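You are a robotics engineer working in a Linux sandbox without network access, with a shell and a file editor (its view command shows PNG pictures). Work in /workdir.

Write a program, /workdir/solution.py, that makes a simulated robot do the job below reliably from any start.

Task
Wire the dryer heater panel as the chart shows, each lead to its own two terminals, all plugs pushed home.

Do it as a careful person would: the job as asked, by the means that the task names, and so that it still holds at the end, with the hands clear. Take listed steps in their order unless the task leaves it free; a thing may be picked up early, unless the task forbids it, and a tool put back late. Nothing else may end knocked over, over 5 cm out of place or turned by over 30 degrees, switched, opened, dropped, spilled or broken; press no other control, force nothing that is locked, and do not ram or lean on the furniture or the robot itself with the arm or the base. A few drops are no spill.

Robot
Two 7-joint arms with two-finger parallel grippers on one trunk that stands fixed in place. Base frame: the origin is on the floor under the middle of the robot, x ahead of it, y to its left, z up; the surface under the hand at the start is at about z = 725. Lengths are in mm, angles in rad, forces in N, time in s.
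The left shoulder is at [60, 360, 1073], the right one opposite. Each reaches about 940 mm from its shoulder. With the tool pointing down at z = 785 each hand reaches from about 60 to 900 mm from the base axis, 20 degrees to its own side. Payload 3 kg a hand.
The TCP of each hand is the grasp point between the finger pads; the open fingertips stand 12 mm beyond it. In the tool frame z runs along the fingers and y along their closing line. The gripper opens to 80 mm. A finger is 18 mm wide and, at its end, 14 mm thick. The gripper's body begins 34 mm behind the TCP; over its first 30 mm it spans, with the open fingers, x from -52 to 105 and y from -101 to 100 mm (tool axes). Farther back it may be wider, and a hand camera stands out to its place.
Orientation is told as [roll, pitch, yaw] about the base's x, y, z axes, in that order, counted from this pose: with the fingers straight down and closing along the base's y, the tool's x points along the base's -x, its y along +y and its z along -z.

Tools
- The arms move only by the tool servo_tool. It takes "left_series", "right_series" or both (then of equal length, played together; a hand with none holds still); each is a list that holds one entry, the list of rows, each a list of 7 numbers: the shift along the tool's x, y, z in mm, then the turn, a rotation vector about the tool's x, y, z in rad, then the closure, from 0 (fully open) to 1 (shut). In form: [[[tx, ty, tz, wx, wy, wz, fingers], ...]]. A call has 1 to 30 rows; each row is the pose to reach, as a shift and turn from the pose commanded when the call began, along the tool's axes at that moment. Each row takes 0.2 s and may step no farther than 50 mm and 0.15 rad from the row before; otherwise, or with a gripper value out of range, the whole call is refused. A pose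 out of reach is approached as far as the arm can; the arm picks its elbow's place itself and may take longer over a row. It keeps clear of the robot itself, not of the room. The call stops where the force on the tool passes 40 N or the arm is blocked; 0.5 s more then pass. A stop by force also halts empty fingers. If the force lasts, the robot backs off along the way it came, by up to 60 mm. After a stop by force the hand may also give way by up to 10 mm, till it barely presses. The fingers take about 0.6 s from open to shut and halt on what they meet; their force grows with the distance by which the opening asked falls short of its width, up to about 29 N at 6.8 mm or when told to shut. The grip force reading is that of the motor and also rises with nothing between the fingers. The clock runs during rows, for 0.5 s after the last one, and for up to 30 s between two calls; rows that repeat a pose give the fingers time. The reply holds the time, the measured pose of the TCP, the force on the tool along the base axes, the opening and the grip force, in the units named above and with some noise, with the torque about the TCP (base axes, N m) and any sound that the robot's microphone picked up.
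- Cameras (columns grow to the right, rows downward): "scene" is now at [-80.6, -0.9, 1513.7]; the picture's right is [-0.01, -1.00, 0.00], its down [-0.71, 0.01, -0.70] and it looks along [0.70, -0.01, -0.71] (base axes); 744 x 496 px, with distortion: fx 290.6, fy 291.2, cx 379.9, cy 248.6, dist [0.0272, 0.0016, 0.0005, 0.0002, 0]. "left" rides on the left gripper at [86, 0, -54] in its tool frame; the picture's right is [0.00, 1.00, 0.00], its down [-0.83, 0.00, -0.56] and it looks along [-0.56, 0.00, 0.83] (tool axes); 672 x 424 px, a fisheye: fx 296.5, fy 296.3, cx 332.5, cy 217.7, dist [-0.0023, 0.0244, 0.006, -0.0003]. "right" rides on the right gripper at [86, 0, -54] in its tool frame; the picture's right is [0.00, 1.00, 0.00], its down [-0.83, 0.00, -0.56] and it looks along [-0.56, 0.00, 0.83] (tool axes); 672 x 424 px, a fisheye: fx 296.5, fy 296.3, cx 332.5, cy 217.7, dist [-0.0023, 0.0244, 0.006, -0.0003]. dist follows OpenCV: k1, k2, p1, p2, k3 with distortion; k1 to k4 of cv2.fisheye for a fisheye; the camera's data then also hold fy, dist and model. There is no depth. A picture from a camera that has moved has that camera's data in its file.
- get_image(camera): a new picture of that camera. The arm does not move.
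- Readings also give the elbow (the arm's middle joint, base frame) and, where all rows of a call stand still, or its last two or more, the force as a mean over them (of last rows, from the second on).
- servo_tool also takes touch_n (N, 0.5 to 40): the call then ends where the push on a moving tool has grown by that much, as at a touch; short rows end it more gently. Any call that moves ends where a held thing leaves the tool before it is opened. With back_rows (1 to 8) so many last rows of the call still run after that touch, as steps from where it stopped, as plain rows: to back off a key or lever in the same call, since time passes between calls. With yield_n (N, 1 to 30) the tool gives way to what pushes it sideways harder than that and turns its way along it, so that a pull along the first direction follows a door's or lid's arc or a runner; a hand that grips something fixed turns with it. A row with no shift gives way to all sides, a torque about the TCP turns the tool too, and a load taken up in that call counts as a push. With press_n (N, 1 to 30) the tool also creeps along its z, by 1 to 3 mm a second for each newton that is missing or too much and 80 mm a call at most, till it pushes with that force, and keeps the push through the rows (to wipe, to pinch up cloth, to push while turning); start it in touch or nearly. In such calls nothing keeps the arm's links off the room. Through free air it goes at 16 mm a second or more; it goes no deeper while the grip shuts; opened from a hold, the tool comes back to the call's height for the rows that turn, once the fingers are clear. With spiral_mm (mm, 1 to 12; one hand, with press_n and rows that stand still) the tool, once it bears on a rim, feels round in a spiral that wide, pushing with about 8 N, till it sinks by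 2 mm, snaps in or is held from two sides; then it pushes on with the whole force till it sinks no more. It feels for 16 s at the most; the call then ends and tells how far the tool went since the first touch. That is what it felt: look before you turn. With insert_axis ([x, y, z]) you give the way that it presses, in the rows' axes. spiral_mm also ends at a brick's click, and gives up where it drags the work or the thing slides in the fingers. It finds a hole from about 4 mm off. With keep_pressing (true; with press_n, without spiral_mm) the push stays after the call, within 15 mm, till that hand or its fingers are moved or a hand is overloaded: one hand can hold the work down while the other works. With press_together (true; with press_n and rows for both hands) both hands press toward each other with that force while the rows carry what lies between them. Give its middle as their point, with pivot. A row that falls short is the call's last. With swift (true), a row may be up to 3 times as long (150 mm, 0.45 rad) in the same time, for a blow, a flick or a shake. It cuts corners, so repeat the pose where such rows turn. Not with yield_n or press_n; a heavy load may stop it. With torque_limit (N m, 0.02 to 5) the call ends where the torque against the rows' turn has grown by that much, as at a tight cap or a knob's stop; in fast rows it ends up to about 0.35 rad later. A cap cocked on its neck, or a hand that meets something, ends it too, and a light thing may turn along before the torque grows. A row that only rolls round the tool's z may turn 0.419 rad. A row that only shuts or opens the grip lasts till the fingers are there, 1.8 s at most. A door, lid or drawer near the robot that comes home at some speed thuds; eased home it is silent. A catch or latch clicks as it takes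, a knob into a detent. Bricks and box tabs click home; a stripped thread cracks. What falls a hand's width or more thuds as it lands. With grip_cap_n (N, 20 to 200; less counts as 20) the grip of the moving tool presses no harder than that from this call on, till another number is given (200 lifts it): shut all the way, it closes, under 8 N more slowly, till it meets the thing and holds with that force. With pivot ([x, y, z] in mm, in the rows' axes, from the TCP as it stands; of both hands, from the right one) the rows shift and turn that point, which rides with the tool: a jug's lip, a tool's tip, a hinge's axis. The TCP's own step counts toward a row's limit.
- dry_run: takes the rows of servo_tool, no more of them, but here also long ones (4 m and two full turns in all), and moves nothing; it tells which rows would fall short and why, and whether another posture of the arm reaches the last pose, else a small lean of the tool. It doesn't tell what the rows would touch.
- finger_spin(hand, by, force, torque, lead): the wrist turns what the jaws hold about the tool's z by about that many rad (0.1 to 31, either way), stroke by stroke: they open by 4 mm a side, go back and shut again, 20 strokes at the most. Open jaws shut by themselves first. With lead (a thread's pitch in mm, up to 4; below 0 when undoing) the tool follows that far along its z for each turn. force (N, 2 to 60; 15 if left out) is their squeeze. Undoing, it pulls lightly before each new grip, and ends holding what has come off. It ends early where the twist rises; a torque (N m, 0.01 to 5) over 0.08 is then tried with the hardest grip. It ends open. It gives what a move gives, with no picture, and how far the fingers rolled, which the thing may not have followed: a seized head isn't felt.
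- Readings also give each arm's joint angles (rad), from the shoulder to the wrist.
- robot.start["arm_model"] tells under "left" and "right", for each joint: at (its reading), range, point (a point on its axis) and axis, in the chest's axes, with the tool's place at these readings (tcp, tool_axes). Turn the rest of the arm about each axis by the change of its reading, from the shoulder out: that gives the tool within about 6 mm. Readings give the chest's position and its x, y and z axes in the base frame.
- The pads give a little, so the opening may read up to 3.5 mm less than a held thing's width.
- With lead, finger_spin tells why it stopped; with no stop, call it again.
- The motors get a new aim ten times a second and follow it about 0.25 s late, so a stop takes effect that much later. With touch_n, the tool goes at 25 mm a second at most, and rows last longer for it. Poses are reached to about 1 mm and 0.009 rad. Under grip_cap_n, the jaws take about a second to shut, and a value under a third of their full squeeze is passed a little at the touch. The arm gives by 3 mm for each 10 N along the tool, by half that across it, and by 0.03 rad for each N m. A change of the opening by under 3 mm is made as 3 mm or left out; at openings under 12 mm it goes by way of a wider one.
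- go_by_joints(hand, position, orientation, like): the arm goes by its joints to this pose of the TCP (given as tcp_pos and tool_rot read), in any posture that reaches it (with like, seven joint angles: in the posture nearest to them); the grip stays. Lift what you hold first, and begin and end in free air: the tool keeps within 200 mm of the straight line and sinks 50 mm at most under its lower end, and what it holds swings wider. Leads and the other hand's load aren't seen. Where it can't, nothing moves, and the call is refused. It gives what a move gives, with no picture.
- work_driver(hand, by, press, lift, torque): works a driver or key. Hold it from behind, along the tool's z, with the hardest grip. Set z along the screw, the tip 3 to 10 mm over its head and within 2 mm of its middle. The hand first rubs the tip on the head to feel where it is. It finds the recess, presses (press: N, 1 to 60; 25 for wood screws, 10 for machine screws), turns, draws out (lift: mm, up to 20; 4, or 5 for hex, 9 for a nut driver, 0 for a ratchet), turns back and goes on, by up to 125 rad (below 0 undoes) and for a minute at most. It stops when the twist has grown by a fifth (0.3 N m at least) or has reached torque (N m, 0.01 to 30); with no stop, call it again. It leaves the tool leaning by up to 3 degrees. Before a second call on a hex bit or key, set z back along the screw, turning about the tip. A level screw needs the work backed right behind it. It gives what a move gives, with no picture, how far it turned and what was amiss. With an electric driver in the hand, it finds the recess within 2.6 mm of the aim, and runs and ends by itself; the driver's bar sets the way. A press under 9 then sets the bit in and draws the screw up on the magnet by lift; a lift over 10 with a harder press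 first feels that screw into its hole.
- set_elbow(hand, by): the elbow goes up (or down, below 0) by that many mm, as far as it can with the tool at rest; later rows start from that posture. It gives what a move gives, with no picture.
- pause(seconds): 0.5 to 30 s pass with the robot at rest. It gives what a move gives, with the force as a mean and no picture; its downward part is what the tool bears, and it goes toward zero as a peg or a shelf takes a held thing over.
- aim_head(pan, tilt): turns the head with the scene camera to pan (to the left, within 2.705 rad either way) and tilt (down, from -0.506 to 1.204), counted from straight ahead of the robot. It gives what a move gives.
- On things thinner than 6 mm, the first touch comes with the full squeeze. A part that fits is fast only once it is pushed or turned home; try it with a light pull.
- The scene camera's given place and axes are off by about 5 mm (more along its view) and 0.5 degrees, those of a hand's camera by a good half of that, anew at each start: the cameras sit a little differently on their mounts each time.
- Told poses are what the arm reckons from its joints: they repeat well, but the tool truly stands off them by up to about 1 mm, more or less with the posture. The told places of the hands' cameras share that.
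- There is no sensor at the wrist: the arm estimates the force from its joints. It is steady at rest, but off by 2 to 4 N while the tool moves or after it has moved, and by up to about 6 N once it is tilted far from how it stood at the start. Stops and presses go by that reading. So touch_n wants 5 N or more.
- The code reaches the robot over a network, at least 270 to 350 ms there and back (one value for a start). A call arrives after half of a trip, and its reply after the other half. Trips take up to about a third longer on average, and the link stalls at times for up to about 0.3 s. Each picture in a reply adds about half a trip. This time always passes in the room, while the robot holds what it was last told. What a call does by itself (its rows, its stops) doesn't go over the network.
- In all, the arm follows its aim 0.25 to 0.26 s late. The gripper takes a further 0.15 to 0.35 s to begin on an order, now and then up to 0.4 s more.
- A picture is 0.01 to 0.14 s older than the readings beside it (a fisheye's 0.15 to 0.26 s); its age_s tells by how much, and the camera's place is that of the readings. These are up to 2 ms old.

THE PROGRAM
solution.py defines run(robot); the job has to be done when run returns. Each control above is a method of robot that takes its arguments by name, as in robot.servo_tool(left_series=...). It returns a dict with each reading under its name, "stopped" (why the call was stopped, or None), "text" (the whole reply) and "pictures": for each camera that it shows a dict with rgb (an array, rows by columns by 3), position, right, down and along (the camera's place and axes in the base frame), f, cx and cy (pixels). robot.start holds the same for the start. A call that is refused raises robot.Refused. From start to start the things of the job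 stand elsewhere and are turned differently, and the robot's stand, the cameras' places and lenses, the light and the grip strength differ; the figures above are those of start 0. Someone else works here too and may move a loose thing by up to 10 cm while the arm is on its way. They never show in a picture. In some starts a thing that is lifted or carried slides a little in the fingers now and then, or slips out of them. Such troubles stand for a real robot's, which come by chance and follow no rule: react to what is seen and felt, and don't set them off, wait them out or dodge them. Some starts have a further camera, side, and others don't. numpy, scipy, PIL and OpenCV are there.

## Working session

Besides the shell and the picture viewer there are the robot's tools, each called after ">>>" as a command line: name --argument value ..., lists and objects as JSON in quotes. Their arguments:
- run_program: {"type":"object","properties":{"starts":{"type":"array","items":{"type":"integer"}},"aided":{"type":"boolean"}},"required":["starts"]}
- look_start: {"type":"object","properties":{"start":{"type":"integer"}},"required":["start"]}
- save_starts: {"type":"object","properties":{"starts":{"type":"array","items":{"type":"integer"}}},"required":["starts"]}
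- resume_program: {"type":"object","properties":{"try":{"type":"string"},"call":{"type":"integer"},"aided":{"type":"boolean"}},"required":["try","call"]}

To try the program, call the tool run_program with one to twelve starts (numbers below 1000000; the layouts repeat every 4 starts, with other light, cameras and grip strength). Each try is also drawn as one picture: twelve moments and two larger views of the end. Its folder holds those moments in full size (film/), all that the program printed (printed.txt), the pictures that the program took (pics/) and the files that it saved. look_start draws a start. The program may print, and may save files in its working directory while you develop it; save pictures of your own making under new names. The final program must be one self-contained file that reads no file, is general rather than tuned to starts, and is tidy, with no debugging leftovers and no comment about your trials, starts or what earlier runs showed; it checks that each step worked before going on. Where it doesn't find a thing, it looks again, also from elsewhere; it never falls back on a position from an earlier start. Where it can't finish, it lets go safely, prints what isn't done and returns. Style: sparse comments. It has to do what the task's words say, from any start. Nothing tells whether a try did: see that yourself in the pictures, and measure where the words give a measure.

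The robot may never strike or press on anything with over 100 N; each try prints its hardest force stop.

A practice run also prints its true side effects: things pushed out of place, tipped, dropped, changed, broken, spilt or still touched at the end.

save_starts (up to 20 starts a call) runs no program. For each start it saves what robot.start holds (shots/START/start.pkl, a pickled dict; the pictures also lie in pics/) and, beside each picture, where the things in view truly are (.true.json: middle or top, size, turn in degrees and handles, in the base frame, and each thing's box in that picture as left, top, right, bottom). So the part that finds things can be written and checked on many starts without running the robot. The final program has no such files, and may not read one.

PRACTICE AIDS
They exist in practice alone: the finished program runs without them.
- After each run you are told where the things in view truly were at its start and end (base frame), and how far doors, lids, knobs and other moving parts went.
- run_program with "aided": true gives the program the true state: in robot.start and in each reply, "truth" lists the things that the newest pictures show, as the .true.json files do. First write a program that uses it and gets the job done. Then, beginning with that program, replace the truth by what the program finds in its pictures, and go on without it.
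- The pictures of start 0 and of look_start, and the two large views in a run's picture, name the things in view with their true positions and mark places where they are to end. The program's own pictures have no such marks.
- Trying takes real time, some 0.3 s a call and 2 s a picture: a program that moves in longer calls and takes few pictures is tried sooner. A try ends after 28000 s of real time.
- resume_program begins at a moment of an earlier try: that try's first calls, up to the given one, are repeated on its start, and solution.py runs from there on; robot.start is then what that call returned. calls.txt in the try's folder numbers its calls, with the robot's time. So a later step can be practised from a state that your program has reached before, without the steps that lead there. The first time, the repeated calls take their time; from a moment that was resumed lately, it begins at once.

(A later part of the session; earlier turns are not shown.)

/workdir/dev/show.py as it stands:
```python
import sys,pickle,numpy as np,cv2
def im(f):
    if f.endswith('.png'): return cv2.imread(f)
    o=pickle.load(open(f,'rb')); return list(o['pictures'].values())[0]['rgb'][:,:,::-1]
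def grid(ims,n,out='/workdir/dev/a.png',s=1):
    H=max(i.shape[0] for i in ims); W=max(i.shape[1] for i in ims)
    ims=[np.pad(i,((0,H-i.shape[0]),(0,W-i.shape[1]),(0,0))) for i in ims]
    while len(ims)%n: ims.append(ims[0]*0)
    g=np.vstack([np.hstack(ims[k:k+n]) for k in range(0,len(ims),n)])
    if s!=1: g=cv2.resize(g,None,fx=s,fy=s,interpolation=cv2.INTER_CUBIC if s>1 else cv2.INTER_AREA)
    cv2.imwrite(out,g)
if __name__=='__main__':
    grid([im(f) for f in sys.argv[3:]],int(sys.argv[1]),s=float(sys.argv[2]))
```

```bash
cd /workdir; cat src/m5_plan.py src/m6_job.py
```

```text
# ----------------------------------------------------------------- planning

LEAN = 26.0
SEAT = np.array([0.5, 0.0, 8.8])


def holding(tip, yaw):
    """The pose of a hand that holds a plug upright with its tip at this point."""
    R = attitude(yaw, 92.5 - LEAN)
    return tip + UP * NOSE - R @ SEAT, R


def shortfall(distance, wanted):
    return np.maximum(0, 1 - np.asarray(distance) / wanted) ** 2


def price(option):
    return option[0]


def shifted(pose, by):
    return pose[0] + by, pose[1]


def arches(a, b):
    """Courses that a cord between two terminals may take, from upright to fallen over either way."""
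    share, flop = np.linspace(0, 1, 17)[:, None], np.radians(np.arange(-75, 76, 25))[:, None, None]
    rise = 1.75 * np.sqrt(max(CORD ** 2 - 1.1 * norm(b - a) ** 2, 0)) * share * (1 - share)
    sideways = unit(np.cross(UP, b - a))
    return a + (b - a) * share ** 2 * (3 - 2 * share) + UP * 33 + rise * (UP * np.cos(flop) + sideways * np.sin(flop))


class Planner:
    """Chooses the order of the leads and how the hands stand, to keep clear of what is plugged already."""

    YAWS = np.arange(-110, 41, 10)

    def __init__(self, arms, panel, wiring):
        self.arms, self.sockets, self.wiring = arms, panel.sockets, wiring
        self.cords = {colour: arches(*self.sockets[list(pair)]) for colour, pair in wiring.items()}
        self.ease, self.hazards, self.as_second = {}, {}, {}
        for (colour, pair), hand in itertools.product(wiring.items(), HANDS):
            for terminal, mate in (pair, pair[::-1]):
                key, yaws = (hand, terminal), SIDE[hand] * self.YAWS
                poses = [holding(self.sockets[terminal] - UP * PIN, yaw) for yaw in yaws]
                self.ease[key] = np.array([arms[hand].strain(*pose) for pose in poses])
                self.hazards[key] = {c: np.array([self.hazard(pose, [c]) for pose in poses])
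                                     for c in wiring if c != colour}
                away = unit(self.sockets[terminal] - self.sockets[mate])
                self.as_second[key] = np.array([self.bump(pose, mate) + 2 * max(0, away @ heading(yaw))
                                                for pose, yaw in zip(poses, yaws)])

    def bump(self, pose, terminal, gap=20):
        """Cost of the gripper coming near a seated plug."""
        room = clearance(pose, self.sockets[terminal] + np.outer([4, 14, 24, 33], UP), gap) - [6, 6, 6, 2]
        return 5 * shortfall(room, 6).sum() + 0.2 * shortfall(room, 20).sum()

    def hazard(self, pose, colours, gap=20):
        """Cost of bumping these leads, or of getting the camera under their cords."""
        cost, back = 0, unit(pose[1][:, 0] * [1, 1, 0])
        for colour in colours:
            cords = self.cords[colour]
            behind, aside, above = np.moveaxis((cords - pose[0]) @ np.c_[back, np.cross(UP, back), UP], -1, 0)
            cost += 20 * ((behind > 45) & (behind < 150) & (np.abs(aside) < 32) & (above > -10)).any(1).mean()
            cost += 0.02 * shortfall(clearance(pose, cords.reshape(-1, 3), gap), 15).sum()
            cost += sum(self.bump(pose, terminal, gap) for terminal in self.wiring[colour])
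        return cost

    def stance(self, hand, terminal, done, second=False):
        """Cost and yaw of the best way for a hand to stand over a terminal."""
        key = hand, terminal
        costs = self.ease[key] + sum(self.hazards[key][c] for c in done) + second * self.as_second[key]
        return costs.min(), SIDE[hand] * float(self.YAWS[costs.argmin()])

    def ways(self, colour, done):
        """(cost, first hand, its terminal and yaw, the other's terminal and yaw), best first."""
        found, pair = [], self.wiring[colour]
        for first, (a, b) in itertools.product(HANDS, (pair, pair[::-1])):
            (cost, yaw), (more, later) = self.stance(first, a, done), self.stance(OTHER[first], b, done, True)
            crossed = SIDE[first] * (self.sockets[b] - self.sockets[a])[1] > 30
            found.append((cost + more + 1.5 * crossed, first, a, yaw, b, later))
        return sorted(found)

    def order(self, done):
        """The remaining leads, in the order that is least in its own way."""
        @functools.cache
        def rest(done):
            options = [(0, ())] * (len(done) == len(self.wiring))
            for colour in set(self.wiring) - done:
                cost, later = rest(done | {colour})
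                options.append((cost + self.ways(colour, done)[0][0], (colour, *later)))
            return min(options)
        return rest(frozenset(done))[1]

    def arms_apart(self, poses):
        links = {hand: self.arms[hand].links(*poses[hand]) for hand in HANDS}
        return min(hands_apart(*poses.values()), norm(links["left"][:, None] - links["right"]).min() - 150,
                   *(clearance(poses[hand], links[OTHER[hand]]).min() - 70 for hand in HANDS))

    def waiting(self, first, terminal, yaw, later, done):
        """Cost and pose of the best place for the second hand to wait in while the first plug goes in."""
        socket, second, side = self.sockets[terminal], OTHER[first], SIDE[first]
        over, options = [holding(socket + UP * h, yaw) for h in (-PIN, 40)], []
        for way, facing in itertools.product(range(-30, 61, 15), range(20, 101, 20)):
            toward = heading(-side * (90 + way))
            pose = holding(socket + toward * 130 + UP * 90, side * facing)
            cost = 20 * shortfall(min(hands_apart(o, pose) for o in over), 70) + self.hazard(pose, done)
            cost += 0.3 * max(0, -toward @ heading(yaw)) + 0.3 * (1 + toward @ heading(side * facing))
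            options.append((cost + abs(side * facing - later) / 300, pose))
        options = [(cost + 20 * shortfall(self.arms_apart({first: over[0], second: pose}), 70)
                    + self.arms[second].strain(*pose), pose) for cost, pose in sorted(options, key=price)[:8]]
        return min(options, key=price)

    def route(self, colour, done):
        """First hand, its terminal and yaw, the other's terminal and yaw, and the pose that it waits in."""
        best = (np.inf, None)
        for cost, first, a, yaw, b, later in self.ways(colour, done):
            if cost < best[0]:
                more, pose = self.waiting(first, a, yaw, later, done)
                best = min(best, (cost + more, (first, a, yaw, b, later, pose)), key=price)
        if best[1] is None:
            raise Trouble(f"the {colour} lead's terminals are out of reach")
        return best[1]


# ---------------------------------------------------------------------- job

class Job:
    def __init__(self, robot):
        self.rig = Rig(robot)
        self.panel = self.planner = None
        self.wiring = {}
        self.plugged = set()
        self.upright = set()
        self.drop = {}

    def done(self):
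        return [colour for colour, pair in self.wiring.items() if self.plugged.issuperset(pair)]

    def holders(self):
        return [h for h in HANDS if self.rig.opening[h] == 0 and self.rig.gap(h) > 0.9]

    # ---- places

    def stage(self):
        """Where plugs change hands: over the bare table in front of the panel."""
        return np.r_[(self.panel.centre - self.panel.R[:, 0] * 172)[:2], TABLE_Z + 70]

    def station(self, hand, back, up, facing, pitch):
        """A pose on the hand's own side of the stage, facing it."""
        yaw = -facing * SIDE[hand]
        return self.stage() - heading(yaw) * back + UP * up, attitude(yaw, pitch)

    def perch(self, hand):
        """The pose in which the free end of the hand's lead hangs at the stage."""
        return self.station(hand, 46, 195, 90, 90) if hand in self.upright else self.station(
            hand, 58, self.drop[hand], 90, 90)

    def rest(self, hand):
        return np.array([520.0, SIDE[hand] * 380, 1000]), attitude(-25 * SIDE[hand], 85)

    def park(self, hand):
        """Take an empty hand up, back and out of the other's way."""
        rig = self.rig
        p, R = rig.pose(hand)
        if norm(p - self.rest(hand)[0]) > 10:
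            if p[2] < 940:
                rig.go(hand, (p - R[:, 2] * 45, R), (np.r_[(p - R[:, 2] * 45)[:2], 950], R), step=12)
            rig.go(hand, self.rest(hand))
            rig.swing(hand, self.rest(hand))

    # ---- survey

    def survey(self):
        """Find the panel, and calibrate both cameras on its terminals."""
        rig = self.rig
        views = [rig.look(h) for h in HANDS]
        rough = find_panel(views)
        for hand in HANDS:
            rig.swing(hand, self.rest(hand))
        for hand in HANDS:
            if rough is None:
                rig.swing(hand, viewpoint([740, 60 * SIDE[hand], BLOCK_Z], -15 * SIDE[hand], 100, 400))
                rough = find_panel([rig.look(hand)])
                rig.swing(hand, self.rest(hand))
        if rough is None:
            raise Trouble("the panel was not found")
        views = []
        for hand in HANDS:
            side = SIDE[hand]
            for aim, yaw, pitch, distance in (([0, 0], -20, 90, 280), ([0, 50], -75, 65, 220),
                                              ([0, 50], 20, 95, 220), ([-30, 70], -40, 110, 190)):
                target = rough.centre + [aim[0], aim[1] * side, 0]
                pose = viewpoint(target, yaw * side, pitch, distance)
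                if rig.arms[hand].solve(*pose) is not None:
                    rig.swing(hand, pose)
                    views.append(rig.look(hand))
            rig.swing(hand, self.rest(hand))
        panel = next(filter(None, (match_terminals(view, rough) for view in views)), None)
        if panel is None:
            raise Trouble("the panel's terminals were not found")
        self.panel, rig.mount = calibrate(views, panel)

    def study_chart(self):
        """Read the chart until two pictures of it agree."""
        rig, readings = self.rig, []
        middle = self.panel.centre + self.panel.R @ [280, 0, 90]
        for views in (((0, 20, 52, 350), (0, -20, 50, 320)), ((20, 60, 58, 400), (-10, 120, 52, 350))):
            for hand in HANDS:
                for yaw, aside, pitch, distance in views:
                    target = middle + [0, aside * SIDE[hand], 10]
                    pose = viewpoint(target, -yaw * SIDE[hand], pitch, distance)
                    if not self.wiring and rig.arms[hand].solve(*pose) is not None:
                        rig.swing(hand, pose)
                        reading = read_chart(rig.look(hand), middle)
                        self.wiring = reading if reading in readings else {}
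                        readings += [reading] if reading else []
                self.park(hand)
        if not self.wiring:
            raise Trouble("the chart could not be read")
        self.planner = Planner(rig.arms, self.panel, self.wiring)

    # ---- lifting a lead from the table

    def best_hold(self, hand, top, lead):
        """(pose, opening, distance from the plug) of the best way to take a lead, or None."""
        clutter, best = top.clutter(lead), (12, None)
        clutter = np.c_[clutter, np.full(len(clutter), TABLE_Z + 3)]
        for point, yaw, inward in lead.holds():
            pose, opening = (np.r_[point, TABLE_Z + 13], attitude(yaw)), 18 if inward else 26
            cost = (inward > 0) + inward / 60 + abs(yaw) / 180 + self.rig.arms[hand].strain(*pose)
            tips = pose[0] + np.array([[x, y * (opening / 2 + 14), 0] for x in (-9, 9) for y in (-1, 1)]) @ pose[1].T
            cost += 6 * shortfall(self.panel.distance(tips).min(), 5) + 12 * (self.panel.distance(pose[0]) == 0)
            cost += 4 * min(1.5, shortfall(clearance(pose, clutter, opening).min(initial=99), 5))
            cost += 0.3 * self.planner.hazard(pose, self.done(), opening)
            best = min(best, (cost, (pose, opening, inward)), key=price)
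        return best[1]

    def find_lead(self, colour):
        """The hand that is to lift this lead, and its hold."""
        rig = self.rig
        for ahead, aside, yaw, pitch in ((-15, 320, -5, 105), (-150, 90, -60, 105), (60, 400, 25, 110),
                                         (170, 120, -30, 100)):
            for hand in HANDS:
                middle = self.panel.centre + [ahead, SIDE[hand] * aside, TABLE_Z - BLOCK_Z]
                pose = viewpoint(middle, yaw * SIDE[hand], pitch, 320)
                if rig.arms[hand].solve(*pose) is None:
                    continue
                rig.fingers(hand, 80)
                rig.swing(hand, pose)
                top = TableTop(rig.look(hand), self.panel, middle, (250, 260))
                lead = top.lead(colour)
                hold = lead and self.best_hold(hand, top, lead)
                if hold:
                    return hand, hold
                rig.swing(hand, self.rest(hand))
        raise Trouble(f"the {colour} lead was not found")

    def lift(self, colour):
        """Take a lead from the table by one end; returns the hand."""
        rig = self.rig
        hand, hold = self.find_lead(colour)
        rig.swing(hand, shifted(hold[0], UP * 200))
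        for _ in range(4):
            pose = hold[0]
            rig.go(hand, shifted(pose, UP * 150))
            top = TableTop(rig.look(hand), self.panel, pose[0] + heading(bearing(-pose[1][:, 0])) * 40, (160, 160))
            lead = top.lead(colour, 70)
            hold = lead and self.best_hold(hand, top, lead)
            if not hold:
                raise Trouble(f"the {colour} lead is no longer where it was")
            if norm(hold[0][0] - pose[0]) < 25:
                break
        pose, rig.opening[hand], inward = hold
        rig.go(hand, shifted(pose, UP * 150), shifted(pose, UP * 16), step=20)
        if rig.move({hand: [shifted(pose, UP * (-3 if inward else 1.7))]}, step=0.8 if inward else 1.5, touch_n=12):
            rig.go(hand, shifted(rig.pose(hand), UP * 0.3))
        if not inward:
            rig.fingers(hand, 15)
        gap = rig.fingers(hand, 0)
        if not (0.9 < gap < 4.5 if inward else 8.5 < gap < 13.5):
            rig.fingers(hand, 26)
            raise Trouble(f"the fingers missed the {colour} lead")
        self.drop[hand] = max(CORD + 24 - inward, 195) if inward else CORD + 4
        return hand

    def raise_to_stage(self, hand):
        rig, place = self.rig, self.perch(hand)
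        p, R = rig.pose(hand)
        if norm(p[:2] - self.stage()[:2]) > 90:
            height = 1030 if self.panel.distance(p) > 0 else 1090
            rig.go(hand, (np.r_[p[:2], height], R), (np.r_[place[0][0], p[1], height], R), step=18)
        rig.go(hand, place, step=18)

    def lay_down(self, hand):
        """Lay the hanging lead on the table, on the hand's own side."""
        rig, start = self.rig, self.panel.centre + [-130, SIDE[hand] * 330, 0]
        R = attitude(180 * 0)
        rig.go(hand, (np.r_[start[0] + 220, start[1], 1030], R), (np.r_[start[0] + 220, start[1], 965], R),
               (np.r_[start[:2], TABLE_Z + 40], R), step=15)
        self.release(hand)

    def release(self, hand, opening=30):
        self.rig.fingers(hand, opening)
        self.upright.discard(hand)

    # ---- taking the hanging plug

    def locate(self, hand):
        """Middle of the hanging plug, from two pictures of this hand and one of the other."""
        rig = self.rig
        rig.opening[hand] = 80
        if norm(rig.pose(hand)[0] - self.stage()) > 200:
            rig.swing(hand, self.station(hand, 190, 140, 85, 80))
        for up in (70, 90, 60):
            watch, views = self.station(hand, 90, up, 85, 80), []
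            for aside in (30, -30):
                rig.go(hand, shifted(watch, watch[1][:, 1] * aside * SIDE[hand]), step=20)
                rig.wait(1 if views else 2.5)
                views.append(rig.look(hand))
            middle, tints = find_hanging([*views, rig.look(OTHER[hand])], self.stage())
            if middle is not None:
                return middle, tints
        raise Trouble("no plug hangs where it should")

    def take(self, hand):
        """Grip the hanging plug pin down; the hand leans and keeps to one side so that it spares the cord."""
        rig, yaw = self.rig, -85 * SIDE[hand]
        ahead, left = heading(yaw), heading(yaw + 90)
        middle, _ = self.locate(hand)
        R = turn(ahead * np.radians(10) * SIDE[hand]) @ attitude(yaw, 90 - LEAN)
        goal = (middle - R @ SEAT - left * 11 * SIDE[hand], R)
        rig.opening[hand] = 64
        rig.go(hand, shifted(goal, -ahead * 60))
        rig.go(hand, goal, step=8)
        rig.settle(hand, goal)
        if not 8.5 < rig.fingers(hand, 0) < 13:
            self.release(hand, 64)
            rig.go(hand, shifted(goal, -ahead * 60), step=15)
            raise Trouble("the fingers missed the hanging plug")
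        self.upright.add(hand)

    def carry(self, paths):
        """Move both hands with the lead between them, stopping if the cord comes taut."""
        self.rig.go_both(paths, step=15, touch_n=14)

    def part(self, low):
        """Draw the lower hand back and aside, so that the cord comes off its body, and bring the hands level."""
        high = OTHER[low]
        back = shifted(self.rig.pose(low), self.panel.R @ [-25, 65 * SIDE[low], 25])
        self.carry({low: [back, self.station(low, 80, 120, 85, 66)],
                    high: [self.station(high, 65, 165, 90, 80), self.station(high, 80, 120, 85, 66)]})

    def swap(self, low):
        """The lower hand rises; the other sinks and lets its end hang."""
        high = OTHER[low]
        self.part(low)
        self.carry({low: [self.station(low, 50, 190, 90, 66)], high: [self.station(high, 55, 45, 85, 70)]})
        self.release(high, 80)
        self.rig.go_both({low: [self.perch(low)], high: [self.station(high, 90, 60, 85, 80)]}, step=10)

    # ---- plugging in

    def push_in(self, hand, terminal, yaw):
        """Push the held plug home, feeling for the hole nearby if it is missed."""
        rig, socket = self.rig, self.panel.sockets[terminal]
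        for ahead, left in ((0, 0), (3.5, 0), (-3.5, 0), (0, 3), (0, -3), (7, 0), (-7, 0)):
            level = holding(socket + heading(yaw) * ahead + heading(yaw + 90) * left, yaw)
            rig.go(hand, shifted(level, UP * 8), step=10)
            rig.settle(hand, shifted(level, UP * 8))
            heard = len(rig.sounds)
            for force, depth in ((25, 28), (34, 38)):
                rig.move({hand: [shifted(level, -UP * depth)]}, step=1.25, touch_n=force)
                if "snap" in rig.sounds[heard:]:
                    self.plugged.add(terminal)
                    return
                if rig.pose(hand)[0][2] > level[0][2] - 4:
                    break
            rig.go(hand, (np.r_[rig.pose(hand)[0][:2], level[0][2] + 8], level[1]), step=5)
            if hand not in self.holders():
                break
        raise Trouble(f"the plug did not go into terminal {terminal + 1}")

    def let_go(self, hand):
        self.rig.go(hand, self.rig.pose(hand), step=4)
        self.release(hand, 22)
        self.park(hand)

    def plug_both(self, colour, low):
        """Carry both plugs from the stage to their terminals."""
        rig, sockets = self.rig, self.panel.sockets
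        first, a, yaw, b, later, waiting = self.planner.route(colour, self.done())
        second = OTHER[first]
        self.part(low)
        self.carry({first: [self.station(first, 78, 170, 80, 66), *(holding(sockets[a] + UP * h, yaw) for h in (150, 30))],
                    second: [self.station(second, 78, 170, 80, 66), shifted(waiting, UP * 60), waiting]})
        self.push_in(first, a, yaw)
        self.let_go(first)
        height = np.clip(np.sqrt(max(165 ** 2 - norm(sockets[b] - sockets[a]) ** 2, 0)) - PIN, 40, 95)
        rig.go(second, holding(sockets[b] + UP * height, later), step=12)
        self.push_in(second, b, later)
        self.let_go(second)

    # ---- one lead

    def connect(self, colour):
        holder = self.lift(colour)
        self.raise_to_stage(holder)
        self.take(OTHER[holder])
        if holder not in self.upright:
            self.swap(OTHER[holder])
            self.take(holder)
            holder = OTHER[holder]
        self.plug_both(colour, OTHER[holder])

    def work(self):
        self.survey()
        self.study_chart()
        for colour in self.planner.order([]):
            self.connect(colour)


def run(robot):
    Job(robot).work()
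```

```bash
cd /workdir; cat src/m3a_panel.py src/m3b_leads.py src/m3c_plug.py src/m3d_chart.py
```

```text
# -------------------------------------------------------------------- panel

BLOCK_Z = 761.5
TERMINALS = np.array([[x, y, 0] for x in (-50, 50) for y in (169, 131, 19, -19, -131, -169)], float)
PALE = (2, 3, 8, 9)


def level_grid(origin, yaw, half, pitch):
    """Points of a level patch: rows run along the heading, columns to its left."""
    a, b = (np.arange(-round(h / pitch), round(h / pitch) + 1) * pitch for h in half)
    return origin + a[:, None, None] * heading(yaw) + b[None, :, None] * heading(yaw + 90)


def peak(score):
    """Row and column of the highest score, between pixels."""
    at = np.array(np.unravel_index(np.argmax(score), score.shape))
    fine = at.astype(float)
    for axis, step in enumerate(np.eye(2, dtype=int)):
        if 0 < at[axis] < score.shape[axis] - 1:
            low, mid, high = (score[tuple(at + k * step)] for k in (-1, 0, 1))
            fine[axis] += 0.5 * (high - low) / (2 * mid - low - high + 1e-12)
    return fine


class Panel:
    def __init__(self, centre, yaw):
        self.centre, self.yaw = np.asarray(centre, float), yaw
        self.R = turn(UP * np.radians(yaw))
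        self.sockets = self.centre + TERMINALS @ self.R.T

    def distance(self, points, inset=0):
        """Distance from the base plate, seen from above."""
        local = (np.asarray(points) - self.centre) @ self.R
        return norm(np.maximum(np.abs(local[..., :2] + [15, 0]) - [92, 211 - inset], 0))


def find_panel(views):
    """Rough place of the panel, from its pattern of dark and pale blocks."""
    best, pitch = (0, None), 3.0
    middles = (TERMINALS[::2, :2] + TERMINALS[1::2, :2]) / 2 - [9, 0]
    for yaw in np.arange(-40, 41, 2.0):
        grid = level_grid(np.array([740, 0, BLOCK_Z]), yaw, (280, 480), pitch)
        contrast = []
        for view in views:
            shade = np.log(view.sample(grid).mean(-1).astype(np.float32) + 25)
            step = cv2.blur(shade, (21, 9)) - cv2.blur(shade, (41, 25))
            contrast.append(np.where(view.sees(grid), step, np.nan))
        seen = np.isfinite(contrast).sum(0)
        contrast = np.nansum(contrast, 0) / np.maximum(seen, 1)
        score = sum(np.tanh(ndimage.shift(contrast, -m / pitch, order=1) * (2 if 2 * i in PALE else -1.2))
                    for i, m in enumerate(middles))
        if score.max() > best[0]:
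            best = score.max(), Panel(grid[np.unravel_index(score.argmax(), score.shape)], yaw)
    return best[1] if best[0] > 1.8 else None


def hole_scores(view, grid, pitch, pale):
    """How much each point of the grid looks like the middle of a terminal's hole."""
    reach = round(6.5 / pitch)
    r = np.hypot(*np.mgrid[-reach:reach + 1, -reach:reach + 1]) * pitch
    shape = np.clip(r - 2.4, 0, 1) if pale else np.exp(-(r - 3.6) ** 2 / 1.2) - 0.35 * (r < 2.8)
    patch = np.pad(view.sample(grid).mean(-1).astype(np.float32), reach, "edge")
    return cv2.matchTemplate(patch, shape.astype(np.float32), cv2.TM_CCOEFF_NORMED)


def match_terminals(view, rough):
    """The panel's place to a millimetre or two, from its pattern of holes."""
    pitch, best = 0.7, (0, None)
    grid = level_grid(rough.centre, rough.yaw, (130, 230), pitch)
    maps = [ndimage.maximum_filter(hole_scores(view, grid, pitch, pale) * view.sees(grid), 4) for pale in (0, 1)]
    middle, reach = np.array(grid.shape[:2]) // 2, 48
    for yaw in np.arange(-9, 9.1, 0.5):
        spots = np.round(middle + (TERMINALS @ turn(UP * np.radians(yaw)).T)[:, :2] / pitch).astype(int)
        score = sum(maps[i in PALE][r - reach:r + reach + 1, c - reach:c + reach + 1] ** 2
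                    for i, (r, c) in enumerate(spots))
        if score.max() > best[0]:
            at = np.round(middle + peak(cv2.blur(score, (3, 3))) - reach).astype(int)
            best = score.max(), Panel(grid[tuple(at)], rough.yaw + yaw)
    return best[1] if best[0] > 4 else None


def sight_holes(view, panel, reach):
    """(terminal, pixel) of each hole that the view shows well, within `reach` of where it is expected."""
    pitch, scores = 0.25, {}
    for i, socket in enumerate(panel.sockets):
        sight = view.p - socket
        if view.sees(socket) and sight[2] > 0.4 * norm(sight) and norm(sight) ** 2 / sight[2] < 520:
            grid = level_grid(socket, 0, (reach + 7,) * 2, pitch)
            scores[i] = hole_scores(view, grid, pitch, i in PALE)[28:-28, 28:-28]
    if not scores:
        return []
    common = peak(sum(cv2.blur(ndimage.maximum_filter(s, 15), (7, 7)) ** 2 for s in scores.values()))
    found, cells = [], np.moveaxis(np.indices((round(2 * reach / pitch) + 1,) * 2), 0, -1)
    for i, score in scores.items():
        score = np.where(norm(cells - common) * pitch < 4.5, score, 0)
        at = peak(score)
        if score.max() > 0.6 and norm(at - common) * pitch < 4:
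            found.append((i, view.project(panel.sockets[i] + np.r_[at * pitch - reach, 0])))
    return found


def calibrate(views, panel):
    """Fit the panel's place and the true mounts of both cameras to the holes seen."""
    prior = np.tile([1 / 3, 1 / 3, 1 / 7, 150, 150, 150], 2)
    x = np.r_[panel.centre, panel.yaw, np.zeros(12 + 3 * len(views))]

    def apply(x):
        mounts = dict(zip(HANDS, x[4:16].reshape(2, 6)))
        for view in views:
            view.remount(mounts[view.hand])
        return Panel(x[:3], x[3]), mounts

    def errors(x):
        sockets, slack = apply(x)[0].sockets, x[16:].reshape(-1, 3)
        misses = [(view.project(sockets[i] + s) - pixel) / 0.4
                  for view, holes, s in zip(views, sightings, slack) for i, pixel in holes]
        return np.r_[np.ravel(misses), x[4:16] * prior, x[16:] / 0.4, (x[2] - BLOCK_Z) / 3]

    for reach in (20, 3):
        sightings = [sight_holes(view, apply(x)[0], reach) for view in views]
        if any(sum(len(s) for v, s in zip(views, sightings) if v.hand == h) < 12 for h in HANDS):
            raise Trouble("too few terminals seen")
        x = optimize.least_squares(errors, x, loss="soft_l1", f_scale=2.0, x_scale="jac").x
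    calibrate.info = (x, errors(x), sightings)
    return apply(x)


# -------------------------------------------------------------------- leads

HUES = {"red": (-14, 9), "orange": (9, 30), "yellow": (30, 62), "blue": (-155, -108), "purple": (-108, -55)}
COLOURS = (*HUES, "white")
CORD = 230.0


def colour_strength(ratio, colour, palest=0.7):
    """How strongly a picture, divided by the colour of its ground, shows this colour."""
    r, g, b = np.moveaxis(ratio, -1, 0)
    high, low = ratio.max(-1), ratio.min(-1)
    if colour == "white":
        return np.maximum(low - 1, 0) * (low > 0.72 * high)
    hue = np.degrees(np.arctan2(np.sqrt(3) * (g - b), 2 * r - g - b))
    return (high - low) * ((hue > HUES[colour][0]) & (hue <= HUES[colour][1]) & (low < palest * high))


def colour_mask(ratio, colour):
    strength = colour_strength(ratio, colour)
    return strength > np.maximum(0.4, 0.45 * ndimage.maximum_filter(strength, 7))


class Lead:
    """A lead as it lies: its middle line, from end to end, and its width along it."""

    STEP = 3.0

    def __init__(self, points):
        near = cKDTree(points).sparse_distance_matrix(cKDTree(points), 14, output_type="coo_matrix").tocsr()
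        end = np.argmax(csgraph.dijkstra(near, indices=0))
        bins = (csgraph.dijkstra(near, indices=end) / self.STEP).astype(int)
        count = np.bincount(bins)
        filled, steps = np.flatnonzero(count), np.arange(len(count))
        self.line = np.column_stack([np.interp(steps, filled, np.bincount(bins, c)[filled] / count[filled])
                                     for c in points.T])
        self.width, self.points, self.bins = count / self.STEP, points, bins
        self.length = len(count) * self.STEP

    def holds(self):
        """Places to take it by: (point, yaw toward the far end, distance from the near plug)."""
        found, last = [], len(self.line) - 1
        for order in (np.arange(last + 1), np.arange(last, -1, -1)):
            bulk = np.convolve(self.width[order[:14]], np.ones(8) / 8, "valid")
            first = int(np.argmax(bulk))
            if not 8 < bulk[first] < 18:
                continue
            body = self.points[np.isin(self.bins, order[first:first + 8])].mean(0)
            whole = self.points[np.isin(self.bins, order[first:first + 14])]
            along = np.linalg.svd(whole - whole.mean(0), full_matrices=False)[2][0]
            found.append((body, bearing(along * np.sign(along @ (whole.mean(0) - body))), 0.0))
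            for i in range(first + 16, min(first + 32, last - 3), 2):
                if 1 < self.width[order[i - 3:i + 4]].min():
                    along = self.line[order[i + 3]] - self.line[order[i - 3]]
                    found.append((self.line[order[i]], bearing(along), (i - first - 4) * self.STEP))
        return found


class TableTop:
    """A view laid flat on the table, a millimetre to the pixel."""

    def __init__(self, view, panel, middle, half):
        self.grid = level_grid(np.r_[middle[:2], TABLE_Z + 3], 0, half, 1.0)
        flat = view.sample(self.grid)
        rough = cv2.medianBlur(flat[::2, ::2].copy(), 25)
        ground = cv2.resize(rough, flat.shape[1::-1]).astype(np.float32) + 2
        self.ratio = (flat + np.float32(2)) / ground
        self.seen = view.sees(self.grid)
        through = view.p + (self.grid - view.p) * (view.p[2] - BLOCK_Z) / (view.p[2] - TABLE_Z)
        self.bare = (panel.distance(self.grid) > 4) & (panel.distance(through, 18) > 0)

    def lead(self, colour, shortest=110):
        mask = colour_mask(self.ratio, colour) & self.seen & (self.bare | (colour != "white"))
        _, labels, stats, _ = cv2.connectedComponentsWithStats(mask.astype(np.uint8))
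        mask &= (stats[:, cv2.CC_STAT_AREA] > (60 if colour == "white" else 14))[labels]
        points = self.grid[mask][:, :2]
        if not 100 < len(points) < 15000:
            return None
        pairs = cKDTree(points).query_pairs(13.9, output_type="ndarray")
        links = sparse.coo_matrix((np.ones(len(pairs)), pairs.T), (len(points),) * 2)
        groups = csgraph.connected_components(links, directed=False)[1]
        leads = [Lead(points[groups == g]) for g in np.flatnonzero(np.bincount(groups) > 250)]
        leads = [lead for lead in leads if shortest < lead.length < 380
                 and np.percentile(lead.width, 35) < 8 and lead.holds()]
        return max(leads, key=lambda lead: lead.length, default=None)

    def clutter(self, lead):
        """Points on the table that are taken by something else than this lead."""
        taken = np.any([colour_mask(self.ratio, c) for c in COLOURS], 0) & self.seen & self.bare
        points = self.grid[cv2.blur(taken.astype(np.float32), (3, 3)) > 0.6][:, :2]
        own = np.r_[lead.points, *(a + np.outer([3, 6, 9], unit(a - b)) for a, b in lead.line[[[0, 8], [-1, -9]]])]
        return points[cKDTree(own).query(points)[0] > 3.5]


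# -------------------------------------------------------------------- plugs

PIN, NOSE = 9.0, 21.0
PROFILE = ([-21, -12.01, -12, 12, 21, 40], [2.3, 2.3, 5.8, 5.8, 2.4, 1.6])


class Silhouette:
    """How much each point near a guess looks, in one view, like the middle of an upright plug."""

    def __init__(self, view, guess, half, pitch):
        self.eye, self.guess, self.pitch = view.p, guess, pitch
        self.sight = unit(guess - view.p)
        across = unit(np.cross(UP, self.sight))
        self.axes = np.c_[np.cross(self.sight, across), across]
        rows, columns = np.arange(-24, 28, pitch), np.arange(-13, 13.01, pitch)
        heights = np.arange(-21, 40, 0.5)[:, None, None]
        depth = (rows[:, None] - heights * self.axes[2, 0]) / max(abs(self.sight[2]), 0.1)
        inside = np.hypot(columns, depth) < np.interp(heights, *PROFILE)
        shape = cv2.blur(np.float32((inside * np.where(heights < -12, 0.6, 1)).max(0)), (3, 3))

        self.margin = round(half / pitch)
        a, b = (v[0] + pitch * np.arange(-self.margin, len(v) + self.margin) for v in (rows, columns))
        patch = view.sample(guess + np.stack(np.meshgrid(a, b, indexing="ij"), -1) @ self.axes.T)
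        skip = round(1.6 / pitch)
        ground = cv2.resize(cv2.medianBlur(patch[::skip, ::skip].copy(), 25), patch.shape[1::-1])
        ratio = (patch + np.float32(6)) / (ground + np.float32(6))
        shade = np.log(ratio).mean(-1)
        contrast = np.hypot(norm(np.log(ratio) - shade[..., None]), 0.6 * shade)
        self.scores = np.max([cv2.matchTemplate(np.tanh(gain * contrast), shape, cv2.TM_CCOEFF_NORMED)
                              for gain in (2.0, 5.0)], 0)
        self.tint = ratio[np.hypot(a[:, None] * 0.6, b) < 4].mean(0)

    def score(self, points):
        rays = points - self.eye
        onto = self.eye - self.guess + rays * (norm(self.guess - self.eye) / (rays @ self.sight))[:, None]
        return ndimage.map_coordinates(self.scores, (onto @ self.axes).T / self.pitch + self.margin, order=2)


def find_hanging(views, guess):
    """Middle of the plug that hangs near the guess, or None, and its colour over that of the table."""
    for half, pitch in ((50, 1.0), (10, 0.4), (10, 0.4)):
        outlines = [Silhouette(view, guess, half, pitch) for view in views]
        steps = np.linspace(-1, 1, 41) * (half if pitch == 1 else 4)
        points = guess + np.stack(np.meshgrid(steps, steps, steps), -1).reshape(-1, 3)
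        scores = np.array([outline.score(points) for outline in outlines])
        best = scores.sum(0).argmax()
        guess = points[best]
    find_hanging.info = scores[:, best], scores.max(1), outlines
    found = scores[:, best].mean() > 0.5 and (scores.max(1) - scores[:, best]).mean() < 0.1
    return guess if found else None, [outline.tint for outline in outlines]


# -------------------------------------------------------------------- chart

def drawn_line(ratio, colour):
    """Middles of the two discs that the longest thin line of this colour joins, or None."""
    mask = np.uint8(colour_strength(ratio, colour, 0.8) > 0.15)
    swatches = cv2.morphologyEx(mask, cv2.MORPH_OPEN, np.ones((12, 12)))
    mask[cv2.dilate(swatches, np.ones((9, 9))) > 0] = 0
    found = cv2.HoughLinesP(mask, 1, np.pi / 180, 30, minLineLength=40, maxLineGap=16)
    if found is None:
        return None
    ends = max(found.reshape(-1, 2, 2).astype(float), key=lambda e: norm(e[1] - e[0]))
    points, along = np.argwhere(mask)[:, ::-1], unit(ends[1] - ends[0])
    local = (points - ends.mean(0)) @ np.c_[along, [-along[1], along[0]]]
    points = points[(np.abs(local[:, 1]) < 8) & (np.abs(local[:, 0]) < norm(ends[1] - ends[0]) / 2 + 25)]
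    middle = points.mean(0)
    along = np.linalg.svd(points - middle, full_matrices=False)[2][0]
    return middle + np.outer(np.percentile((points - middle) @ along, [1, 99]) + [-14, 14], along)


def number_ends(ends):
    """The terminal at each end of the diagram's lines; None unless one reading clearly fits best."""
    pattern, fits = -TERMINALS[:, 1::-1] * [1, 1.13], {}
    flat, (a, b) = pattern @ [1, 1j], ends[[np.argmin(ends[:, 0]), np.argmax(ends[:, 0])]] @ [1, 1j]
    for i, j in itertools.permutations(range(12), 2):
        factor = (b - a) / (flat[j] - flat[i])
        if 0.6 < abs(factor) < 1.4 and abs(np.angle(factor)) < 0.4:
            drawn = (a + factor * (flat - flat[i])).view(float).reshape(12, 2)
            terminals = optimize.linear_sum_assignment(norm(ends[:, None] - drawn) ** 2)[1]
            warp = cv2.findHomography(pattern[terminals], ends)[0]
            if warp is not None:
                exact = cv2.perspectiveTransform(pattern[None, terminals], warp)[0]
                fit = norm(exact - ends).max() + norm(drawn[terminals] - ends).max() / 10
                fits[tuple(terminals.tolist())] = min(fit, fits.get(tuple(terminals.tolist()), fit))
    ranked = sorted(fits, key=fits.get)
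    number_ends.info = [fits[r] for r in ranked[:2]]
    clear = ranked and fits[ranked[0]] < 6 and all(fits[other] > fits[ranked[0]] + 2 for other in ranked[1:])
    return list(ranked[0]) if clear else None


def read_chart(view, middle):
    """The two terminals of each colour, from the chart's diagram of the panel; None if unclear.

    The white line has no hue, so white gets the two terminals that are left.
    """
    rows, columns = np.arange(230, -230, -1)[:, None, None], np.arange(380, -380, -1)[None, :, None]
    flat = view.sample(middle + rows * np.array([0.5, 0, 0.866]) + columns * heading(90))
    paper = ndimage.grey_closing(cv2.blur(flat, (3, 3)), (25, 25, 1)) + np.float32(1)
    white = ndimage.minimum_filter(paper.min(-1), 35)
    ratio = np.where((white > 0.55 * np.percentile(white, 97))[..., None], flat / paper, 1)
    lines = [drawn_line(ratio, colour) for colour in HUES]
    terminals = all(line is not None for line in lines) and number_ends(np.concatenate(lines))
    if not terminals:
        return None
    terminals += set(range(12)).difference(terminals)
    return {colour: tuple(sorted(terminals[2 * k:2 * k + 2])) for k, colour in enumerate(COLOURS)}
```

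```bash
cd /workdir; cat src/dbg.py dev/x4.py dev/env2.py dev/sv.py dev/t2.py; echo ----; cat runs/022_start0/log.txt | cut -c1-260 | tail -30; ls runs/022_start0
```

```text
# ---- development only
import pickle as _pk, time as _time, os as _os
np.set_printoptions(precision=1, suppress=True, linewidth=200)
_call = Rig.call
def _logged(self, name, **k):
    self.n = getattr(self, 'n', 0) + 1
    o = _call(self, name, **k)
    self.reply = o
    extra = [l for l in o['text'].split('\n') if l.strip() and not any(l.startswith(s) for s in ('t:', 'left_', 'right_', 'chest', 'head ', 'left joints', 'right joints', 'stops so far'))]
    if 'heard: snap' in extra: extra=[e for e in extra if 'snap' not in e and 'as much as was asked' not in e]
    extra=[e for e in extra if 'as much as was asked' not in e or k.get('touch_n')!=12]
    if name != 'get_image' and extra:
        print('   [%d %s t=%s] %s' % (self.n, name, o.get('t'), [e[:150].replace('the force on the tool changed by as much as was asked; the commanded pose now lies on the row', 'TOUCH').split("'s line")[0] for e in extra]))
    if name == 'get_image':
        self.truth = o.get('truth')
    return o
Rig.call = _logged
_look = Rig.look
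def _saved(self, hand, tag=''):
    v = _look(self, hand)
    pic = dict(self.reply['pictures'][hand])
    pic['rgb'] = cv2.imencode('.png', pic['rgb'])[1]
    import sys
    who = tag or sys._getframe(1).f_code.co_name
    v.n = self.n
    _pk.dump(dict(pic=pic, hand=hand, pose=v.pose, mount=self.mount[hand], truth=self.truth, gap=self.gap(hand), other=self.pose(OTHER[hand]), other_gap=self.gap(OTHER[hand]), note=getattr(self, 'note', None)), open('v%04d_%s_%s.pkl' % (self.n, hand, who), 'wb'))
    return v
Rig.look = _saved

_MODEL = {'left': {'at': [0.15882, 0.20525, 0.11414, 1.98165, -0.02845, 0.95644, 0.28658], 'range': [[-2.86234, 2.86234], [-1.72788, 1.72788], [-2.86234, 2.86234], [0.10472, 3.03687], [-2.86234, 2.86234], [-0.57596, 3.12414], [-3.64774, 2.07694]], 'point': [[60.0, 360.0, 0.0], [60.0, 360.0, 0.0], [123.6, 349.8, 309.4], [201.4, 327.8, 292.7], [548.5, 227.8, 138.6], [548.5, 227.8, 138.6], [632.9, 202.9, 31.5]], 'axis': [[0.0, 0.0, -1.0], [0.1582, 0.9874, 0.0], [-0.2013, 0.0323, -0.979], [0.2672, 0.9634, -0.0232], [-0.7835, 0.2312, 0.5767], [0.2831, 0.9591, 0.0], [0.0004, -0.0002, 1.0]], 'slides': [False, False, False, False, False, False, False], 'tcp': [632.8, 203.0, -68.5], 'tool_axes': [[-1.0, 0.0005, 0.0004], [0.0005, 1.0, 0.0002], [-0.0004, 0.0002, -1.0]]}, 'right': {'at': [0.2248, -0.05096, 0.07924, 2.36841, 0.00576, 0.82449, 0.30037], 'range': [[-2.86234, 2.86234], [-1.72788, 1.72788], [-2.86234, 2.86234], [0.10472, 3.03687], [-2.86234, 2.86234], [-0.57596, 3.12414], [-3.64774, 2.07694]], 'point': [[60.0, -360.0, 0.0], [60.0, -360.0, 0.0], [44.3, -363.6, 315.6], [122.9, -338.9, 319.8], [445.5, -238.6, 119.5], [445.5, -238.6, 119.5], [529.5, -212.6, 12.5]], 'axis': [[0.0, 0.0, 1.0], [-0.2229, 0.9748, 0.0], [-0.0497, -0.0114, 0.9987], [-0.2992,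 0.9542, -0.004], [0.7011, 0.217, -0.6793], [-0.2955, 0.9553, 0.0002], [-0.0004, 0.0, -1.0]], 'slides': [False, False, False, False, False, False, False], 'tcp': [529.5, -212.6, -87.5], 'tool_axes': [[-1.0, 0.0003, 0.0004], [0.0003, 1.0, 0.0], [-0.0004, 0.0, -1.0]]}}
_init = Rig.__init__
def _resumed(self, robot):
    if 'arm_model' not in robot.start:
        robot.start['arm_model'] = _MODEL
    _init(self, robot)
    self.opening = {h: (0 if self.gap(h) < 14 else min(80, self.gap(h))) for h in HANDS}
Rig.__init__ = _resumed
# logging against the truth; the truth steers nothing
def _wrap(cls,name,before=None,after=None):
    f=getattr(cls,name)
    def g(self,*a,**k):
        if before: before(self,*a,**k)
        r=f(self,*a,**k)
        if after: after(self,r,*a,**k)
        return r
    setattr(cls,name,g)
def _plugs(rig,colour): return [t for t in (rig.truth or []) if t['name']==colour+' plug']
def _held(job,hand,tag):
    rig=job.rig; rig.look(hand,tag); p,R=rig.pose(hand); T=_plugs(rig,rig.note)
    if T:
        t=min(T,key=lambda t:norm(t['centre']-p)); m=R.T@(t['centre']-p); d=m-SEAT
        print('  ',tag,hand,'ahead %.1f left %.1f down %.1f'%(-.9*d[0]+.44*d[2],d[1],.44*d[0]+.9*d[2]),'tilt',t.get('tilt'),'gap',rig.gap(hand))
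def _start(job,colour):
    job.rig.note=colour; print('=====',colour,job.rig.n,job.rig.reading['t'])
_wrap(Job,'connect',_start,lambda j,r,c:_inspect(j))
def _inspect(j):
    for h,y in (('left',60),('right',-60)):
        j.rig.fingers(h,80); j.rig.swing(h,viewpoint(j.panel.centre+[0,y,0],-10*SIDE[h],95,300)); j.rig.look(h,'inspect'); j.park(h)
def _located(job,r,hand):
    T=_plugs(job.rig,job.rig.note); t=min(T,key=lambda t:t['centre'][2]) if T else None
    print('   hang',hand,r[0]-job.stage(),'err',t and r[0]-t['centre'],'tilt',t and t.get('tilt'),np.round(find_hanging.info[0]*100),np.round(find_hanging.info[1]*100))
_wrap(Job,'locate',None,_located)
_wrap(Job,'take',None,lambda j,r,h:_held(j,h,'taken'))
def _hover(j,h,t,y): _held(j,h,'hover')
_wrap(Job,'push_in',_hover,lambda j,r,h,t,y:print('   in',t+1,h,y,'depth',holding(j.panel.sockets[t],y)[0]-j.rig.pose(h)[0]))
_wrap(Job,'lift',None,lambda j,r,c:print('   lifted',r,j.rig.pose(r)[0],j.rig.gap(r),j.drop[r]))
_wrap(Job,'study_chart',None,lambda j,r:print(j.panel.centre,j.wiring,j.rig.n))
_run=run
def run(robot):
    import traceback,builtins,io
    log=open('log.txt','w'); real=builtins.print; keep=[]
    def quiet(*a,**k):
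        s=io.StringIO(); real(*a,file=s); log.write(s.getvalue()); log.flush(); keep.append(s.getvalue().rstrip())
    globals()['print']=quiet
    try: _run(robot)
    except Exception as e:
        quiet('EXC',' < '.join('%s:%d'%(f.name,f.lineno) for f in traceback.extract_tb(e.__traceback__)[::-1] if f.name!='g'),repr(e)[:300])
    real('\n'.join(l[:200] for l in keep if not l.startswith(('   ','====')) or l.startswith('   ['))[-1200:])
import sys,glob,pickle,os,time
sys.path.insert(0,'/workdir/dev')
for _f in sorted(glob.glob('/workdir/src/m[0-9]*.py')): exec(compile(open(_f).read(),_f,'exec'))
from show import grid
np.set_printoptions(precision=2,suppress=True,linewidth=200)
ST=pickle.load(open('/workdir/shots/0/start.pkl','rb'))
ARM={h:Arm(ST,h) for h in HANDS}
def load(f,mount=None):
    d=pickle.load(open(f,'rb')); pic=dict(d['pic']); pic['rgb']=cv2.imdecode(pic['rgb'],1)
    v=View(pic,d['hand'],d['pose'],d['mount'] if mount is None else mount); v.d=d; v.f=f; return v
def startviews(i):
    s=pickle.load(open(f'/workdir/shots/{i}/start.pkl','rb'))
    return [View(s['pictures'][h],h,(np.array(s[h+'_tcp_pos']),Rotation.from_euler('xyz',s[h+'_tool_rot']).as_matrix()@Rig.DOWN)) for h in HANDS]
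def bgr(v): return np.ascontiguousarray((v.rgb if hasattr(v,'rgb') else v)[:,:,::-1])
exec(open('/workdir/dev/env2.py').read())
ims=[]
for f in sys.argv[3:]:
    im=bgr(load(f)) if f.endswith('pkl') else cv2.imread(f)
    im=im.copy(); cv2.putText(im,os.path.basename(f)[:-4],(5,20),0,.6,(0,255,255),2); ims.append(im)
grid(ims,int(sys.argv[1]),s=float(sys.argv[2]))
exec(open('/workdir/dev/env2.py').read())
def seg(a,b,n=12): return a+(b-a)*np.linspace(0,1,n)[:,None]
def links(h,pose):
    q=ARM[h].solve(*pose); tcp,R,P,A=ARM[h].forward(q); top=tcp-R[:,2]*207
    return np.r_[seg(P[3],P[4]),seg(P[4],top),seg(top,P[6])],q
stage=np.array([568,29,795.])
def station(hand,back,up,facing,pitch):
    yaw=-facing*SIDE[hand]; return stage-heading(yaw)*back+UP*up,attitude(yaw,pitch)
for taker in HANDS:
  holder=OTHER[taker]
  for tf in (85,75):
    yaw=-tf*SIDE[taker]; ahead,left=heading(yaw),heading(yaw+90)
    R=turn(ahead*np.radians(10)*SIDE[taker])@attitude(yaw,64)
    for hs,dz in (((42,185,65,64),9),((42,185,80,64),9),((42,185,90,64),9),((42,185,100,64),9),((50,194,65,90),-10),((50,194,90,90),-10),((50,170,90,90),-10),((50,170,100,90),-10)):
        T=(stage+UP*dz-R@SEAT-left*11*SIDE[taker],R); H=station(holder,*hs)
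        L,q=links(taker,T); _,qh=links(holder,H)
        print(taker,tf,hs,'links',round(clearance(H,L).min()),'apart',round(hands_apart(T,H)),'q6 taker %.2f holder %.2f'%(q[5],qh[5]),'strain %.2f'%ARM[holder].strain(*H))
----
[739.1  29.4 762. ] {'red': (1, 2), 'orange': (3, 10), 'yellow': (5, 11), 'blue': (4, 9), 'purple': (7, 8), 'white': (0, 6)} 28
===== purple 28 58.3
EXC lift:945 < connect:1069 < work:1082 < run:1086 < run:1162 Trouble('the fingers missed the purple lead')
calls.txt
film
film.png
log.txt
pics
printed.txt
solution.py
v0001_left_survey.pkl
v0002_right_survey.pkl
v0006_left_survey.pkl
v0008_left_survey.pkl
v0010_left_survey.pkl
v0012_left_survey.pkl
v0015_right_survey.pkl
v0017_right_survey.pkl
v0019_right_survey.pkl
v0021_right_survey.pkl
v0024_left_study_chart.pkl
v0026_left_study_chart.pkl
v0031_left_find_lead.pkl
v0035_right_find_lead.pkl
v0038_right_lift.pkl
```

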